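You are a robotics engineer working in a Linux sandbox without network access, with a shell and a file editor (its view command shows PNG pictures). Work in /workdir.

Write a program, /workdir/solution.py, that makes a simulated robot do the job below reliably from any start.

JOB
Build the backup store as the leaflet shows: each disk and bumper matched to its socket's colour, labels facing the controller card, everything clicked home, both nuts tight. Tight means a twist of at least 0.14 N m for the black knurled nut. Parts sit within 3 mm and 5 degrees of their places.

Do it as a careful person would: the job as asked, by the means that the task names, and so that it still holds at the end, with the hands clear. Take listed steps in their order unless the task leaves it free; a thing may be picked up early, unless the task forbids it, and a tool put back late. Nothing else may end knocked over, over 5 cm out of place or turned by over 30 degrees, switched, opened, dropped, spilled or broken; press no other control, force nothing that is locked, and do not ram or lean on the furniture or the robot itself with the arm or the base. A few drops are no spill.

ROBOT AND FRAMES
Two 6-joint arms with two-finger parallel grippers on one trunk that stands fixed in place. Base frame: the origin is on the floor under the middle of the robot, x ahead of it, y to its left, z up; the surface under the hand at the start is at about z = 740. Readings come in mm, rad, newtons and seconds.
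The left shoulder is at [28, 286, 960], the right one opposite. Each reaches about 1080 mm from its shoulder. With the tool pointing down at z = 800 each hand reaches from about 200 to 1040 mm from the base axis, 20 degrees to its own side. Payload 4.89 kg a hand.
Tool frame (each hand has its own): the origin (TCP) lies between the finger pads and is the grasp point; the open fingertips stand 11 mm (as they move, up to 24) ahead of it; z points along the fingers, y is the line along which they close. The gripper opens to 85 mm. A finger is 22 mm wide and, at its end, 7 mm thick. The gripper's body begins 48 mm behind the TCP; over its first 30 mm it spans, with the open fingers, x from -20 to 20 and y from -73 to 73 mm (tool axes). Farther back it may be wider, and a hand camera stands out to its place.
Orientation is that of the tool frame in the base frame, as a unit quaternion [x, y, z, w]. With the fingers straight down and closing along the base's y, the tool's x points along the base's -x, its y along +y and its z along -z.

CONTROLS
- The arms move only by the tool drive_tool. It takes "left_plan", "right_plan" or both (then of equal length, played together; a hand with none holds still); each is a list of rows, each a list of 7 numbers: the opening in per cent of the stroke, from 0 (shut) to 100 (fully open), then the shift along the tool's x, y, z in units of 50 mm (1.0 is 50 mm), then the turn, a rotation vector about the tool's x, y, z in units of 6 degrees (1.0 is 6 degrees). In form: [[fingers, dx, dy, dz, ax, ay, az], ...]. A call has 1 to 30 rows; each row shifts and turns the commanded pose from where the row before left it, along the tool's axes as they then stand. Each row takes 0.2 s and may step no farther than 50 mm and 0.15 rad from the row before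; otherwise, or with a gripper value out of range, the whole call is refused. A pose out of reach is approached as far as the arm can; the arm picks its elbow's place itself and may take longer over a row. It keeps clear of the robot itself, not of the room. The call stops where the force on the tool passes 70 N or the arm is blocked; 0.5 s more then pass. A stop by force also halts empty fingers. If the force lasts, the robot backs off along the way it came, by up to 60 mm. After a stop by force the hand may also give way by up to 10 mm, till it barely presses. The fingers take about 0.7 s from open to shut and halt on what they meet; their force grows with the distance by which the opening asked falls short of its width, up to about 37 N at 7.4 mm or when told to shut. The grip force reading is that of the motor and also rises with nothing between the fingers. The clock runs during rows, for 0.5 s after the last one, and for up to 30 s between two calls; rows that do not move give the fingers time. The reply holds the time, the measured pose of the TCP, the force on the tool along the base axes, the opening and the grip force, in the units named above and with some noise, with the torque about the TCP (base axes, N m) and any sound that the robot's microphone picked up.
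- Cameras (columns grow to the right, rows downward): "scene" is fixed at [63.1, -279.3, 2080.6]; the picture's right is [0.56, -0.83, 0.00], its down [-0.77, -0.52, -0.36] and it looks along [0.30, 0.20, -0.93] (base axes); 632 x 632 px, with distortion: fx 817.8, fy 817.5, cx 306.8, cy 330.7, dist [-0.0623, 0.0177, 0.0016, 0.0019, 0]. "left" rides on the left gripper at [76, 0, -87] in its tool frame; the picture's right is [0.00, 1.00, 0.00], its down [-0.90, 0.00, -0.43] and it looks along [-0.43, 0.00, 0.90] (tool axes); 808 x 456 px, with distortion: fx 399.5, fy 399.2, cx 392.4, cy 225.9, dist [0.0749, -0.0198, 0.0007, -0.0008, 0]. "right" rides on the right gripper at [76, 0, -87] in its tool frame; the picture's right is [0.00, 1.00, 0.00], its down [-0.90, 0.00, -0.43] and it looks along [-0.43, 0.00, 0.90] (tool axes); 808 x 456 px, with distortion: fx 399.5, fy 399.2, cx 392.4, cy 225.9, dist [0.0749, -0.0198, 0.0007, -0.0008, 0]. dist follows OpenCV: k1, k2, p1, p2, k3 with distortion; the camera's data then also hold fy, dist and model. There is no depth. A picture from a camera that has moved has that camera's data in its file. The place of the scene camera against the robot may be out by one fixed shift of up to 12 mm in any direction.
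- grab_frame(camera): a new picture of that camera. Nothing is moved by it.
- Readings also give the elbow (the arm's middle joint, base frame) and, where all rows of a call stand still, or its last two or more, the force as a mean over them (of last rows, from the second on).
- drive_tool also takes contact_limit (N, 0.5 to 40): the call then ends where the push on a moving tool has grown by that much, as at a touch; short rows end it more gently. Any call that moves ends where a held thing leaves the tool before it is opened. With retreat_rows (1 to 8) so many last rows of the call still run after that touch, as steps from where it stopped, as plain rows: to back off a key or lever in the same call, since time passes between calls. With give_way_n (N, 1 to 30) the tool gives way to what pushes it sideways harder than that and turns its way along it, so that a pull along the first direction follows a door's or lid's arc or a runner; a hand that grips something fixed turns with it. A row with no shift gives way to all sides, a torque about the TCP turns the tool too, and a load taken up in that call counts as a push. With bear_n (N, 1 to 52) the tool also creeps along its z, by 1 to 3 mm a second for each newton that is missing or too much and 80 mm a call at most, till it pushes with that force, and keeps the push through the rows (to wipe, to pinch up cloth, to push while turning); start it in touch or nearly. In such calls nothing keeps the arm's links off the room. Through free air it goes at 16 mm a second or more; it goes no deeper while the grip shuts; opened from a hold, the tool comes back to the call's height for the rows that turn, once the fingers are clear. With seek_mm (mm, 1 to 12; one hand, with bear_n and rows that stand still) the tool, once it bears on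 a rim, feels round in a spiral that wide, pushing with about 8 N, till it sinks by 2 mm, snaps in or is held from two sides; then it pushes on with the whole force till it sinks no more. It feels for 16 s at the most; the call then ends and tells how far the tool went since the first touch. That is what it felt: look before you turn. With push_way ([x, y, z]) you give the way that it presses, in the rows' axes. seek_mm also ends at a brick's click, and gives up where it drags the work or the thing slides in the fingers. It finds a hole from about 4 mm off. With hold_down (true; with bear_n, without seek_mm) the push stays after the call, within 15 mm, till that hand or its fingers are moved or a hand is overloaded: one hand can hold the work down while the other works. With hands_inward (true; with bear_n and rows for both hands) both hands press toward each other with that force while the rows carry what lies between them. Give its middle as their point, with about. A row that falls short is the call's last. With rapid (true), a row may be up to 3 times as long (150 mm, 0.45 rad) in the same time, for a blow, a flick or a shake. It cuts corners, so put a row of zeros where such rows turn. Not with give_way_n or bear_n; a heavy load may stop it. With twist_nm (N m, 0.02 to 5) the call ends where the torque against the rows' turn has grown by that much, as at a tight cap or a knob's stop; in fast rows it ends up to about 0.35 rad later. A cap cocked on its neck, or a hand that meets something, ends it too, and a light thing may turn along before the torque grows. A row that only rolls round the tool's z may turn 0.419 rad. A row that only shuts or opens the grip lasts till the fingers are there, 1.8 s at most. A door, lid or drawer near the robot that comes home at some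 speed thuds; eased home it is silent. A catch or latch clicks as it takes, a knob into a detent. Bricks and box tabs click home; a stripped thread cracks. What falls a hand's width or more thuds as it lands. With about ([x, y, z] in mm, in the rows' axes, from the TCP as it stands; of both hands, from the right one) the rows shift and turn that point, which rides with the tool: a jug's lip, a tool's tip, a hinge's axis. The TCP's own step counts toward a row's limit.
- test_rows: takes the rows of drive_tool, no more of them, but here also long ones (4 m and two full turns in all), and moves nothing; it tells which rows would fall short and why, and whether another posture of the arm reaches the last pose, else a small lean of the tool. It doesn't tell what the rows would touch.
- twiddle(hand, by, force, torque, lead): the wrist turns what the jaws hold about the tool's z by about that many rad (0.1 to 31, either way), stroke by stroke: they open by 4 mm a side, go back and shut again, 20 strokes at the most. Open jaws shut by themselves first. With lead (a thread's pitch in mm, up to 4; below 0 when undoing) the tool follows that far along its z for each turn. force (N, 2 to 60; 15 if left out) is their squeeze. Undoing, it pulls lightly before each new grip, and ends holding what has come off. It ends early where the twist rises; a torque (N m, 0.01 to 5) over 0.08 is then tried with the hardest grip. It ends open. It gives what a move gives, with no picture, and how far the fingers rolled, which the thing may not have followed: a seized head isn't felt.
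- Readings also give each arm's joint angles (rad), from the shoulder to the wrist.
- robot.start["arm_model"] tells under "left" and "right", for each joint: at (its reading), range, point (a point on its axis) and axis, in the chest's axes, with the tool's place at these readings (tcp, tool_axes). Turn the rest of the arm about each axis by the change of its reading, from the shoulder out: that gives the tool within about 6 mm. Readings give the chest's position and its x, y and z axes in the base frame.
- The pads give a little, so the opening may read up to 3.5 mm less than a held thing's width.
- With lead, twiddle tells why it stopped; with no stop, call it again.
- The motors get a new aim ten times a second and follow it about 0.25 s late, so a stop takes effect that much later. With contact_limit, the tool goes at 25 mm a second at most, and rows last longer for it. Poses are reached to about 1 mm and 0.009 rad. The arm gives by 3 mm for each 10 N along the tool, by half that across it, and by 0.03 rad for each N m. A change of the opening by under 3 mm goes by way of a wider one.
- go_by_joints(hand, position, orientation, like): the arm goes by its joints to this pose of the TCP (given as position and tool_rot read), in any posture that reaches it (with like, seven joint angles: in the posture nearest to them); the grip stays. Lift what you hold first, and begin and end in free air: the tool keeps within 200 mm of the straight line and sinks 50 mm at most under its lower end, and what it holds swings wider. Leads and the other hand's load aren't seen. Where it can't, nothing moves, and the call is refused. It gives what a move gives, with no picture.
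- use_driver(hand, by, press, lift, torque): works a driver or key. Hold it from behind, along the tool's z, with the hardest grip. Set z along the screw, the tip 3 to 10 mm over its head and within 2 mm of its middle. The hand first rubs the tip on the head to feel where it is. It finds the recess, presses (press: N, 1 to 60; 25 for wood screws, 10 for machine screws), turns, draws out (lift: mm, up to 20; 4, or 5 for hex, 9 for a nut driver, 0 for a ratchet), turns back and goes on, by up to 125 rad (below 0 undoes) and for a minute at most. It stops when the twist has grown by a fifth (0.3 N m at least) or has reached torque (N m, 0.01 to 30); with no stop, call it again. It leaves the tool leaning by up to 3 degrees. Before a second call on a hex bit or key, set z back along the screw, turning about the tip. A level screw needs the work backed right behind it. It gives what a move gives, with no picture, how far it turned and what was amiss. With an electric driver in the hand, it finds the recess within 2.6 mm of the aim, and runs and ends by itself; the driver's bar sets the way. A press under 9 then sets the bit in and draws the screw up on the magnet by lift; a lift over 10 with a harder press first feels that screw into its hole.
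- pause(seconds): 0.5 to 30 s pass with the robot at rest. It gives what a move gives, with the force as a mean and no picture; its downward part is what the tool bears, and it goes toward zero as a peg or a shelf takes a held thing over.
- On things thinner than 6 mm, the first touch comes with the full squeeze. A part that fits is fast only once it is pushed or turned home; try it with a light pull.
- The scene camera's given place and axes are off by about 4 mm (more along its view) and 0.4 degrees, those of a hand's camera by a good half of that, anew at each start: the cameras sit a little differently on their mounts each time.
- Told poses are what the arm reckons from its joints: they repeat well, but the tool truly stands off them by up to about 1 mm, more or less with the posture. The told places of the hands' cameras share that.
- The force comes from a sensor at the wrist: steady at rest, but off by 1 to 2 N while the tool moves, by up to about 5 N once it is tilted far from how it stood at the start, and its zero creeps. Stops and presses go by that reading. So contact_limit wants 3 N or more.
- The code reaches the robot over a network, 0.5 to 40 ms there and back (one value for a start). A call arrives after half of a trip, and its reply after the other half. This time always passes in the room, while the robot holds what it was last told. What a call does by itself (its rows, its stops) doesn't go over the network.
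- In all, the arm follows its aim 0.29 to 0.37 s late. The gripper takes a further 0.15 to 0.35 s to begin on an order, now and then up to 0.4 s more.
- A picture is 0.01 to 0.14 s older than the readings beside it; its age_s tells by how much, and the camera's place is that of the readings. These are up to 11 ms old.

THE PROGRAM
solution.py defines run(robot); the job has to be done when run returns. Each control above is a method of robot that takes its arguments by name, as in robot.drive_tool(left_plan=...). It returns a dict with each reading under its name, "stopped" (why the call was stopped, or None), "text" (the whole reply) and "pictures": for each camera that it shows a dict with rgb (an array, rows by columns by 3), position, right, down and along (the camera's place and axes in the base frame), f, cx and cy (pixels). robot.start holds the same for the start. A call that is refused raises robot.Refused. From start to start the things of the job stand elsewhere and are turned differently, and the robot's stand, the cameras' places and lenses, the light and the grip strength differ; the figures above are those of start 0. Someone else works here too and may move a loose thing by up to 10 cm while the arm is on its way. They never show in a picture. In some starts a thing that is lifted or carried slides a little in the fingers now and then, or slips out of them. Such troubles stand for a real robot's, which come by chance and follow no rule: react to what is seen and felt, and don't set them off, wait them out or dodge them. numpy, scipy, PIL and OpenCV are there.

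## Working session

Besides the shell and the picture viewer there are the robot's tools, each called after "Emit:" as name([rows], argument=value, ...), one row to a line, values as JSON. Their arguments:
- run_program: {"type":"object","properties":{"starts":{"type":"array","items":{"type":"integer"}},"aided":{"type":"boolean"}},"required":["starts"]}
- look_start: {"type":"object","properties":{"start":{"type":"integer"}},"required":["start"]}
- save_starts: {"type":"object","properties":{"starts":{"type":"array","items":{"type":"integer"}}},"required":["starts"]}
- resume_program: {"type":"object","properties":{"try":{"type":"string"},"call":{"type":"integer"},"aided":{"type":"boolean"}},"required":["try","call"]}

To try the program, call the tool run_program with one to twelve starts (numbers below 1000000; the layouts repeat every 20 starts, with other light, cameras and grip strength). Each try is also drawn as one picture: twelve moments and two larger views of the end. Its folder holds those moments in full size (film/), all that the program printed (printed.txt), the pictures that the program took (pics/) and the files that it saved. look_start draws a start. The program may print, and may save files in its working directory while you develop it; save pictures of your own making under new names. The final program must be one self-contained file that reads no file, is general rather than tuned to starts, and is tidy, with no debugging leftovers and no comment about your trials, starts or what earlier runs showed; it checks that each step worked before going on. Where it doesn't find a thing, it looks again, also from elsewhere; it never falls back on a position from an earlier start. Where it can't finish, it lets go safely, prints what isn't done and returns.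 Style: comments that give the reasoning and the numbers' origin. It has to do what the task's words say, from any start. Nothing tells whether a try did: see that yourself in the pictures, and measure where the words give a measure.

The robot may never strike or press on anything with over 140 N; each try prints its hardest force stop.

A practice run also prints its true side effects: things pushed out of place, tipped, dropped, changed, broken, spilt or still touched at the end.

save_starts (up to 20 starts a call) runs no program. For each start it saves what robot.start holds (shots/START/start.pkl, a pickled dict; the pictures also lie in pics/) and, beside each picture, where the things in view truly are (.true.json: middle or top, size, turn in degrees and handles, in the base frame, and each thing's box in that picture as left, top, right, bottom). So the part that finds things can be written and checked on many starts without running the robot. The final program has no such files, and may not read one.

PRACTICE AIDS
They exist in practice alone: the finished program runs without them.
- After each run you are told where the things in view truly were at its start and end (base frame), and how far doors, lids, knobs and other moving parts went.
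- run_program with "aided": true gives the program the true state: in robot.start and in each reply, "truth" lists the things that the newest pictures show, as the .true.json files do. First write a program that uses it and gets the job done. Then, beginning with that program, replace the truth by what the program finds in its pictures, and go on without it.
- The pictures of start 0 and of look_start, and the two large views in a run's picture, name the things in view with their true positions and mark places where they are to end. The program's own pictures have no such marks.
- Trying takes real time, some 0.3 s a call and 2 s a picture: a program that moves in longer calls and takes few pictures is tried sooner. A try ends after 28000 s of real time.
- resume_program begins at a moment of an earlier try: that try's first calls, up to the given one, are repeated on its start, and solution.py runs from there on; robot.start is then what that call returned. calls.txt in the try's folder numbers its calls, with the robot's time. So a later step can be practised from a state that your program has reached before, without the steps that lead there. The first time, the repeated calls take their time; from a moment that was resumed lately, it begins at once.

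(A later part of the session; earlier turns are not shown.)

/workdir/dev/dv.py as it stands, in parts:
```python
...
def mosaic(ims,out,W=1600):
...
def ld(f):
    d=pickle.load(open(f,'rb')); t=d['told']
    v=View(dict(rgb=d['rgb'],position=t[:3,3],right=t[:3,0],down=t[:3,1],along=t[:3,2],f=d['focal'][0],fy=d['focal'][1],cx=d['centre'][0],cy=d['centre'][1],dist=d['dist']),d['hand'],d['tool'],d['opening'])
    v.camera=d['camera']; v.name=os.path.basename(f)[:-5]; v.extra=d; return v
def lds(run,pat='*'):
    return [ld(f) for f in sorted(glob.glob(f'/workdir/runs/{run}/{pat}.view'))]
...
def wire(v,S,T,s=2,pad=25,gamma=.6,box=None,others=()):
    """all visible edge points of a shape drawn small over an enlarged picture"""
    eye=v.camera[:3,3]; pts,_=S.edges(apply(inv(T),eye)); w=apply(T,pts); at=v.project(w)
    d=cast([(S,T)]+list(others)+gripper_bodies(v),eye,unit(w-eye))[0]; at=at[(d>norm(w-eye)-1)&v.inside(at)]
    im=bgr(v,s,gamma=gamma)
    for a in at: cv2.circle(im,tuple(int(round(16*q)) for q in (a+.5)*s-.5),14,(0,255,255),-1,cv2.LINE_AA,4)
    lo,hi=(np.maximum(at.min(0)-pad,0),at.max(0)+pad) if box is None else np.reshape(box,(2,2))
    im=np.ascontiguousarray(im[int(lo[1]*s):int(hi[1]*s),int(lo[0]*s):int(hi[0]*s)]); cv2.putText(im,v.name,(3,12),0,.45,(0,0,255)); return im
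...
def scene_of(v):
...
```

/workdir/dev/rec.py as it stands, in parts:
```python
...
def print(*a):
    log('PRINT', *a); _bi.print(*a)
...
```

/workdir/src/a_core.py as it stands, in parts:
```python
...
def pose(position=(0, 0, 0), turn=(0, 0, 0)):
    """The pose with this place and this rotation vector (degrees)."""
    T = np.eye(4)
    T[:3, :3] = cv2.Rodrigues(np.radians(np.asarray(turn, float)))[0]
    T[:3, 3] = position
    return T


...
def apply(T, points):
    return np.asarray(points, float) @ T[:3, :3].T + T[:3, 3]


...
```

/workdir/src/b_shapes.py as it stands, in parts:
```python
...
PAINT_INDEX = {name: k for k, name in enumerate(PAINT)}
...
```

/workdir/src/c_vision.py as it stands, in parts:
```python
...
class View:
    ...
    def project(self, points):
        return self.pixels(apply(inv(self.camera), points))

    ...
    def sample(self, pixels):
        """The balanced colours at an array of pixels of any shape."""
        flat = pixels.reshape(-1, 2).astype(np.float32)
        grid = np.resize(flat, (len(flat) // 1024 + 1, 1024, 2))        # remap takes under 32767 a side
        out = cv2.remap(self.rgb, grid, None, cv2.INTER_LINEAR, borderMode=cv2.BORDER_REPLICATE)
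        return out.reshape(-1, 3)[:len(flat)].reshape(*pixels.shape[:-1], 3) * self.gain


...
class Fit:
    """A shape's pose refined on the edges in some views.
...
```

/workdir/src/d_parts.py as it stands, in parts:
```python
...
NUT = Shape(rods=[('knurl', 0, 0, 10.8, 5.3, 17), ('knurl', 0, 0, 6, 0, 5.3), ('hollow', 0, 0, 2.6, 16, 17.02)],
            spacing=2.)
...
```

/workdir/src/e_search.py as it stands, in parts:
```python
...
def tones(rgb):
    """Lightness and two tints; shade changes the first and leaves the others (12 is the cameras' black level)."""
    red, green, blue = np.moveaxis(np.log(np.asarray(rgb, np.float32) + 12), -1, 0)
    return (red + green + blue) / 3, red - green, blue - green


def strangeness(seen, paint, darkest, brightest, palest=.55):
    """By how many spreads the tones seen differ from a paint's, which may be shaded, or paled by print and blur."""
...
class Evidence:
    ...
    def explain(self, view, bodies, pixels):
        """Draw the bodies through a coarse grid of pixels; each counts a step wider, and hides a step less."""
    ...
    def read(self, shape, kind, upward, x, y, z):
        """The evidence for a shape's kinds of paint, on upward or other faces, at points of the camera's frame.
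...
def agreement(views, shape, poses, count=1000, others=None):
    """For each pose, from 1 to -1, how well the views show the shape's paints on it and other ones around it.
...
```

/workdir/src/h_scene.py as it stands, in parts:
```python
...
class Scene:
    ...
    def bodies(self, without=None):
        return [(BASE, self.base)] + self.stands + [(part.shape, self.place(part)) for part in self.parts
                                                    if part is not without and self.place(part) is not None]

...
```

View /workdir/runs/013_start25/film.png

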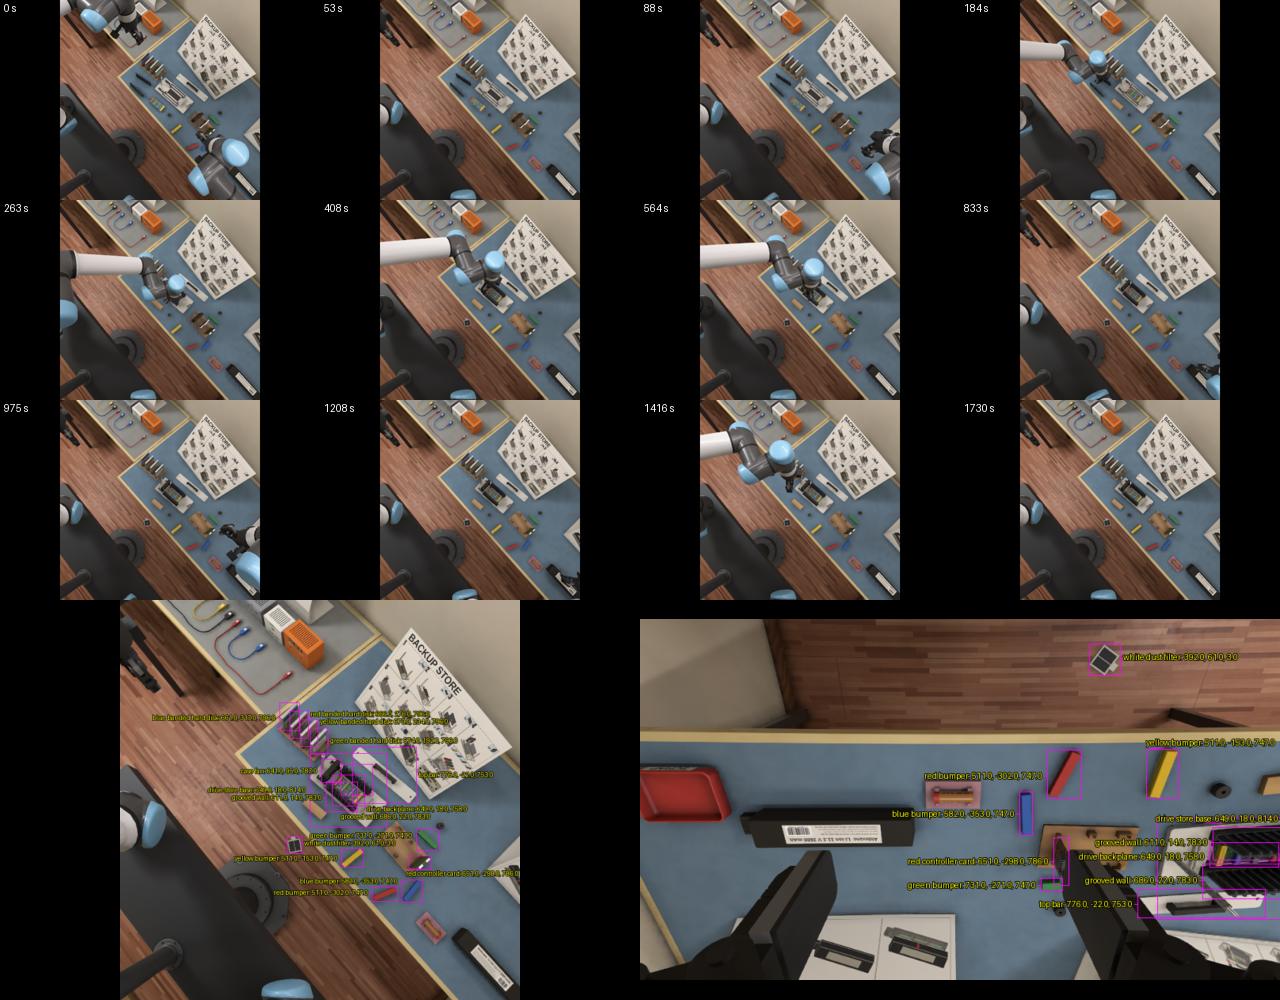

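```bash
cd /workdir && for r in runs/013_*; do echo $r $(stat -c %y $r/001_l_survey.view | cut -c12-19) $(stat -c %y $r/014*.view | cut -c12-19) $(stat -c %y $r/04[0]*.view | cut -c12-19) $(stat -c %y $r/log.txt | cut -c12-19) $(ls $r/*.view | wc -l); done; awk '/== nut/{n++} n==1' runs/013_start20/log.txt | sed -n '/^TAKE/,/^TIGHTEN/p' | cut -c1-170 | tail -11; echo; for k in 21 24 28; do grep -E 'PUSH nut|rolled|TIGHTEN' runs/013_start$k/log.txt | sed 's/ e[^ ]* / /' | cut -c1-150; done
```

```text
runs/013_start20 16:29:38 16:31:18 16:39:52 17:28:04 193
runs/013_start21 16:29:38 16:31:17 16:40:12 17:02:28 114
runs/013_start22 16:30:13 16:31:51 16:40:18 17:14:52 325
runs/013_start23 16:29:39 16:31:23 16:39:31 16:47:38 108
runs/013_start24 16:30:16 16:31:53 16:40:47 17:02:53 114
runs/013_start25 16:30:14 16:31:50 16:40:25 17:06:33 245
runs/013_start26 16:29:39 16:31:22 16:40:22 17:12:57 301
runs/013_start28 16:30:16 16:31:55 16:40:45 17:04:52 127
 1030 r 481.6,83.6,907.5 h47 e-0.9,-0.0,6.7/-0.2,0.4,-0.2 F-1,-0,1 M0.00,-0.05,-0.02 w21.1 q35 stopped in row 2 (right hand): TOUCH
 1032 r 481.6,83.6,907.5 h47 e-0.9,-0.0,1.0/-0.2,0.4,-0.2 F-1,-0,3 M-0.04,-0.06,-0.02 w21.1 q34 
PUSH nut True gap 5.4 
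 1098 r 481.3,83.6,905.6 h-114 e1.1,0.4,-0.9/0.3,0.8,160.1 F-0,-0,0 M0.07,-0.05,-0.01 w32.3 q0 fingers rolled: 18.5 | strokes: 7
 1159 r 481.4,84.0,905.2 h-114 e0.1,0.4,-0.4/0.1,0.5,0.2 F0,0,-1 M0.04,-0.06,-0.01 w31.7 q0 fingers rolled: 15.708 | strokes: 6
 1196 r 481.3,83.5,905.1 h54 e0.2,0.5,-0.1/-0.6,-0.2,-168.2 F-1,-0,-0 M0.08,-0.07,-0.02 w31.7 q0 fingers rolled: 4.206 | strokes: 4 | stopped: the twist at the wrist rose
 1271 r 479.9,83.1,907.0 h-175 e1.2,-0.8,1.9/-0.4,0.3,-130.9 F-0,-0,-0 M0.04,0.02,-0.02 w31.7 q0 fingers rolled: -14.853 | strokes: 7
 1334 r 480.4,83.5,908.9 h-175 e0.5,0.4,1.9/-0.8,0.1,0.0 F-0,-0,-1 M0.06,-0.02,-0.01 w31.7 q0 fingers rolled: -12.566 | strokes: 5
 1393 r 480.3,83.7,915.2 h-175 e-0.1,0.1,6.3/0.6,0.4,0.2 F-0,-0,-0 M0.03,-0.02,-0.02 w20.5 q35 fingers rolled: -12.566 | strokes: 5 | stopped: it has come off its thread 
 1394 r 480.3,83.7,915.1 h-175 e-0.0,0.0,-0.1/0.0,0.0,0.0 F-0,-0,-1 M0.10,-0.07,-0.02 w20.5 q35 
TIGHTEN False gap 13.0

PUSH nut True gap 4.6 
 1067 r 456.7,-0.0,906.5 h-117 F-0,1,0 M-0.05,0.02,0.03 w33.6 q0 fingers rolled: 18.5 | strokes: 7
 1128 r 456.4,-0.6,904.1 h-117 F-0,0,1 M-0.04,0.02,0.04 w32.8 q0 fingers rolled: 15.708 | strokes: 6
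 1164 r 456.7,-0.0,904.0 h45 F-0,0,0 M0.03,0.02,0.04 w31.6 q0 fingers rolled: 4.224 | strokes: 4 | stopped: the twist at the wrist rose to the torque 
TIGHTEN True gap 0.9
PUSH nut True gap 3.9 
 1276 r 447.3,-228.5,903.7 h-142 F-0,0,0 M-0.04,0.05,0.04 w31.6 q0 fingers rolled: 18.151 | strokes: 7
 1338 r 446.7,-228.6,901.5 h-142 F-0,0,1 M0.04,-0.04,0.04 w31.6 q0 fingers rolled: 15.708 | strokes: 6
 1374 r 446.5,-228.5,900.7 h10 F-0,0,0 M-0.02,0.03,0.04 w31.6 q0 fingers rolled: 4.206 | strokes: 4 | stopped: the twist at the wrist rose to the torq
TIGHTEN True gap -1.8
PUSH nut True gap 5.4 
 1063 r 437.7,108.8,906.2 h-104 F1,-1,-0 M0.23,0.08,-0.03 w33.2 q0 fingers rolled: 18.326 | strokes: 7
 1124 r 437.3,108.9,904.8 h-104 F1,-1,-1 M0.14,0.06,-0.03 w32.7 q0 fingers rolled: 15.708 | strokes: 6
 1158 r 437.3,108.9,904.9 h30 F0,-1,-0 M0.19,0.08,-0.03 w31.6 q0 fingers rolled: 3.543 | strokes: 4 | stopped: the twist at the wrist rose to the torq
TIGHTEN True gap 2.0
PUSH nut True gap 3.6 
 1269 r 444.1,-118.5,904.3 h-128 F0,-1,-0 M0.21,0.03,-0.04 w32.7 q0 fingers rolled: 17.977 | strokes: 7
 1330 r 444.0,-118.9,902.0 h-128 F0,-1,-0 M0.14,0.05,-0.05 w32.4 q0 fingers rolled: 15.708 | strokes: 6
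 1372 r 443.8,-118.9,901.3 h32 F-0,-1,-0 M0.13,-0.03,-0.04 w31.3 q0 fingers rolled: 4.206 | strokes: 5 | stopped: the twist at the wrist rose to the t
TIGHTEN True gap -1.5
PUSH nut True gap 4.0 
 1157 l 800.2,157.1,905.6 h-164 F-0,-0,0 M0.00,0.03,0.03 w31.2 q0 fingers rolled: 18.5 | strokes: 7
 1217 l 799.9,157.1,903.6 h-164 F0,-1,0 M0.16,0.03,0.02 w31.2 q0 fingers rolled: 15.708 | strokes: 6
 1251 l 800.1,157.4,903.2 h-29 F0,-1,0 M0.13,0.12,0.04 w31.2 q0 fingers rolled: 3.56 | strokes: 4 | stopped: the twist at the wrist rose to the torque
TIGHTEN True gap -0.1
PUSH nut True gap 4.2 
 1371 r 786.8,-70.2,903.7 h-139 F1,1,-0 M-0.10,0.05,0.03 w32.3 q0 fingers rolled: 18.85 | strokes: 7
 1433 r 787.2,-69.8,901.5 h-139 F1,1,-0 M-0.13,0.09,0.02 w31.2 q0 fingers rolled: 15.708 | strokes: 6
 1466 r 787.2,-69.9,900.6 h23 F1,0,-0 M-0.09,0.09,0.02 w31.2 q0 fingers rolled: 3.176 | strokes: 4 | stopped: the twist at the wrist rose to the torqu
TIGHTEN True gap -1.4
```

```bash
cd /workdir && cat > dev/w5.py <<'EOF'
exec(open('/workdir/dev/dv.py').read())
for run in ('013_start20','013_start21','013_start22','013_start24','013_start25','013_start26','013_start28'):
    v=lds(run,'*fan_inspect')[1]; sc=scene_of(v); T=sc.parts[3].pose
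    g=np.array([(7.7,y,z) for y in np.linspace(-4,4,9) for z in np.linspace(27,43,9)])
    c=v.sample(v.project(apply(T,g))); t=tones(c)
    print(run,np.percentile(c,[25,75],axis=0).round(0).tolist(),{k:round(float(np.median(strangeness(t,PAINT_INDEX[k],-.85,-.05))),1) for k in ('paper','wood','white','black','bench')})
ims=[]
for f in sorted(glob.glob('runs/013_start20/*nut_lineup*'))[:7]:
    v=ld(f); pl=v.extra['plan']; ims.append(wire(v,NUT,v.tool@pl['nominal'],1.3,box=(290,190,500,400),gamma=.55))
    sc=scene_of(v); p=sc.parts[15]; sc.explain([v],p); o=sc.bodies(p); T=v.tool@pl['nominal']
    fit=Fit([v],NUT,T,(.6,.3,.6,.3,.5,.3),o,(4,2,1.5),v.tool); print(v.name,'share %.2f of %d agr %.2f'%(fit.share,fit.expected,agreement([v],NUT,fit.pose[None],1000,o)[0]))
mosaic(ims,'v/a.png',1100)
EOF
OMP_NUM_THREADS=1 python3 dev/w5.py
```

```text
013_start20 [[60.0, 61.0, 53.0], [90.0, 93.0, 89.0]] {'paper': 1.7, 'wood': 1.7, 'white': 2.8, 'black': 4.6, 'bench': 4.3}
013_start21 [[68.0, 68.0, 62.0], [94.0, 97.0, 92.0]] {'paper': 1.7, 'wood': 1.6, 'white': 2.8, 'black': 5.3, 'bench': 4.3}
013_start22 [[66.0, 66.0, 61.0], [84.0, 87.0, 82.0]] {'paper': 2.4, 'wood': 1.3, 'white': 3.5, 'black': 4.0, 'bench': 4.6}
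013_start24 [[63.0, 63.0, 56.0], [83.0, 87.0, 82.0]] {'paper': 1.8, 'wood': 1.6, 'white': 2.9, 'black': 4.2, 'bench': 4.2}
013_start25 [[74.0, 75.0, 71.0], [94.0, 98.0, 93.0]] {'paper': 1.7, 'wood': 1.7, 'white': 2.8, 'black': 5.7, 'bench': 4.3}
013_start26 [[70.0, 70.0, 65.0], [89.0, 91.0, 87.0]] {'paper': 2.1, 'wood': 1.5, 'white': 3.3, 'black': 4.6, 'bench': 4.5}
013_start28 [[69.0, 71.0, 68.0], [86.0, 90.0, 86.0]] {'paper': 1.4, 'wood': 1.8, 'white': 2.5, 'black': 4.6, 'bench': 4.0}
108_r_nut_lineup share 0.69 of 81 agr -0.08
109_r_nut_lineup share 0.69 of 81 agr -0.02
110_r_nut_lineup share 0.66 of 81 agr -0.04
122_r_nut_lineup share 0.67 of 80 agr -0.04
123_r_nut_lineup share 0.80 of 59 agr 0.61
124_r_nut_lineup share 0.58 of 80 agr 0.01
144_r_nut_lineup share 0.71 of 84 agr -0.04
```

View /workdir/v/a.png

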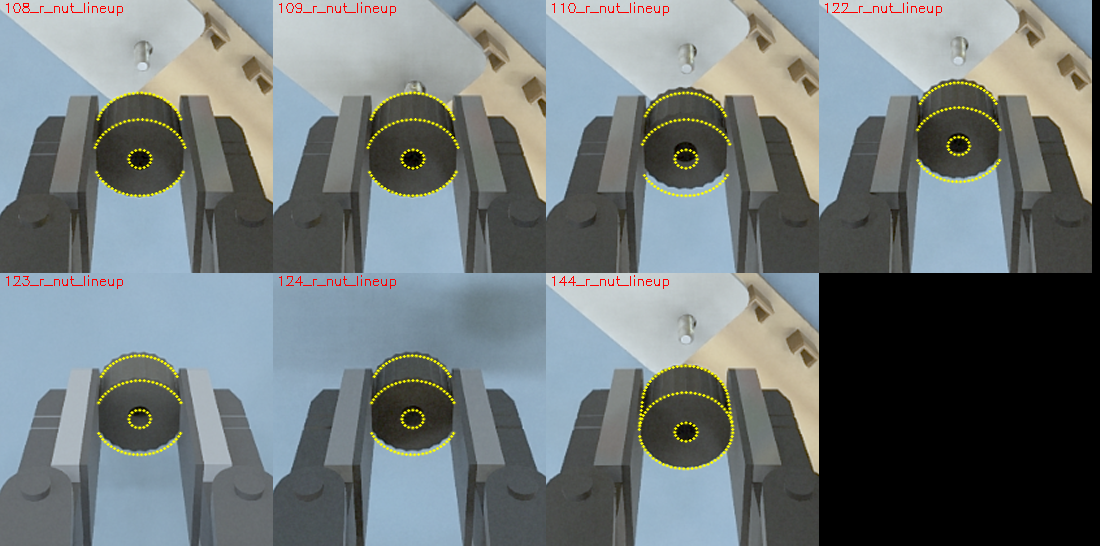

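```bash
cd /workdir && grep -l -E 'left the tool' runs/*/log.txt runs/*/printed.txt 2>/dev/null; for r in $(grep -l -E 'left the tool' runs/*/log.txt); do echo $r; grep -B2 -E 'left the tool' $r | sed 's/ M[^ ]* / /' | cut -c1-150; done | head -60; grep -h MOVED runs/013*/log.txt | grep -v nut | cut -c1-140
```

```text
runs/008_start1/log.txt
runs/008_start5/log.txt
runs/008_start6/log.txt
runs/013_start25/log.txt
runs/008_start1/log.txt
 237 r 461.4,-350.2,841.9 h90 e-10.6,1.0,0.8/-1.3,-0.3,1.2 F-1,-0,5 w26.8 q23 
  true shut [ 4.3  0.4 -0. ] dyaw -1 tilt 0 w 26.8
 238 r 458.7,-349.7,850.9 h89 e-4.5,0.7,-13.3/-0.6,0.1,0.5 F-3,0,10 w17.9 q23 stopped in row 3 (right hand): the held thing left the tool; the command
runs/008_start5/log.txt
 161 r 653.1,-186.0,811.7 h89 e-51.0,2.0,2.0/0.6,-0.4,-0.0 F-1,0,7 w36.4 q5 
  true shut [24.5 -1.8 -0. ] dyaw -2 tilt 0 w 36.4
 162 r 644.8,-185.9,819.0 h89 e-8.9,0.4,-16.1/-0.6,-0.2,0.2 F-2,0,7 w30.4 q11 stopped in row 4 (right hand): the held thing left the tool; the command
 164 r 646.8,-186.4,835.6 h89 e-8.9,1.0,-194.3/-0.7,-0.3,0.2 F1,-1,0 w30.4 q10 stopped in row 3 (right hand): the held thing left the tool; the comman
--
 272 l 669.9,233.2,849.3 h-84 e-38.0,0.0,4.8/-1.0,0.1,-0.7 F-5,0,11 w82.4 q0 
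 274 l 670.7,233.0,845.5 h-85 e-37.1,0.3,6.2/-1.4,0.2,-0.4 F-2,0,14 w81.2 q0 
 276 l 668.8,232.6,840.7 h-85 e-38.8,-0.1,1.9/-0.6,0.1,-0.4 F-3,1,7 w46.1 q8 stopped in row 1 (left hand): the held thing left the tool; the commanded
  true shut [19.8  0.1 -0. ] dyaw 3 tilt 0 w 46.1
 278 l 668.8,232.8,855.7 h-85 e-0.9,-0.2,-8.5/0.2,0.0,0.2 F-4,0,4 w26.8 q13 stopped in row 5 (left hand): the held thing left the tool; the commanded 
 279 l 672.4,234.7,875.0 h-84 e2.0,1.9,-155.0/0.2,0.1,0.1 F1,1,-1 w12.8 q16 stopped in row 3 (left hand): the held thing left the tool; the commanded 
runs/008_start6/log.txt
 75 l 406.1,37.8,1030.5 h5 e0.4,-0.8,0.5/-0.0,0.1,-0.0 F-0,-0,-1 w36.8 q30 
  true up [0.9 0.2 0.3] dyaw 0 tilt 0 w 36.8
 76 l 538.9,-11.2,1030.7 h-5 e-9.9,2.7,0.7/-0.1,0.2,-1.2 F-0,-0,-0 w0.0 q9 heard: thud | stopped in row 6 (left hand): the held thing left the tool; t
--
  true shut [ 1.7  0.5 -0. ] dyaw 0 tilt 0 w 70.0
 338 l 596.8,221.3,863.6 h-118 e-1.8,0.0,-0.6/0.3,0.0,0.2 F0,-0,-1 w70.0 q30 
 340 l 597.5,220.9,1024.8 h-118 e-1.1,-0.4,-5.2/-0.0,0.3,0.2 F0,-0,0 w0.0 q24 stopped in row 6 (left hand): the held thing left the tool; the commande
--
 628 r 700.4,-285.7,1030.1 h-34 e0.2,0.3,0.1/0.3,0.0,0.1 F-1,0,1 w76.0 q30 
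  true up [-0.3 -0.3  0.1] dyaw -0 tilt 1 w 76.0
 630 r 587.9,-68.3,1029.1 h-82 e52.9,-56.7,-0.4/-0.3,-0.3,-14.6 F-1,-0,0 w0.0 q22 heard: thud | stopped in row 9 (right hand): the held thing left the
runs/013_start25/log.txt
TAKE filter right seats w24 cost 0.5 lean 0 m7 ['0.95'] opening 24.0
 357 r 651.9,-240.3,865.5 h89 e0.4,-0.1,-0.3/-0.1,0.3,-0.1 F0,-0,-0 w24.0 q31 
 362 r 640.2,39.7,1015.1 h95 e0.6,-75.4,94.4/-0.2,0.3,1.2 F-0,-0,0 w12.4 q0 heard: thud | stopped in row 22 (right hand): the held thing left the tool
HOLD yellow bumper MOVED (-0.6,0.0,1.2 / 0.0,-0.8,0.0) 1.18 slid 0.80 swung 0.00 true [-0.1 -1.4  0.9] dyaw -1 tilt 1
HOLD blue bumper MOVED (-0.1,0.0,1.1 / 0.1,-1.0,-0.1) 1.37 slid 0.96 swung 0.00 true [ 0.5 -0.8  0.7] dyaw -1 tilt 1
```

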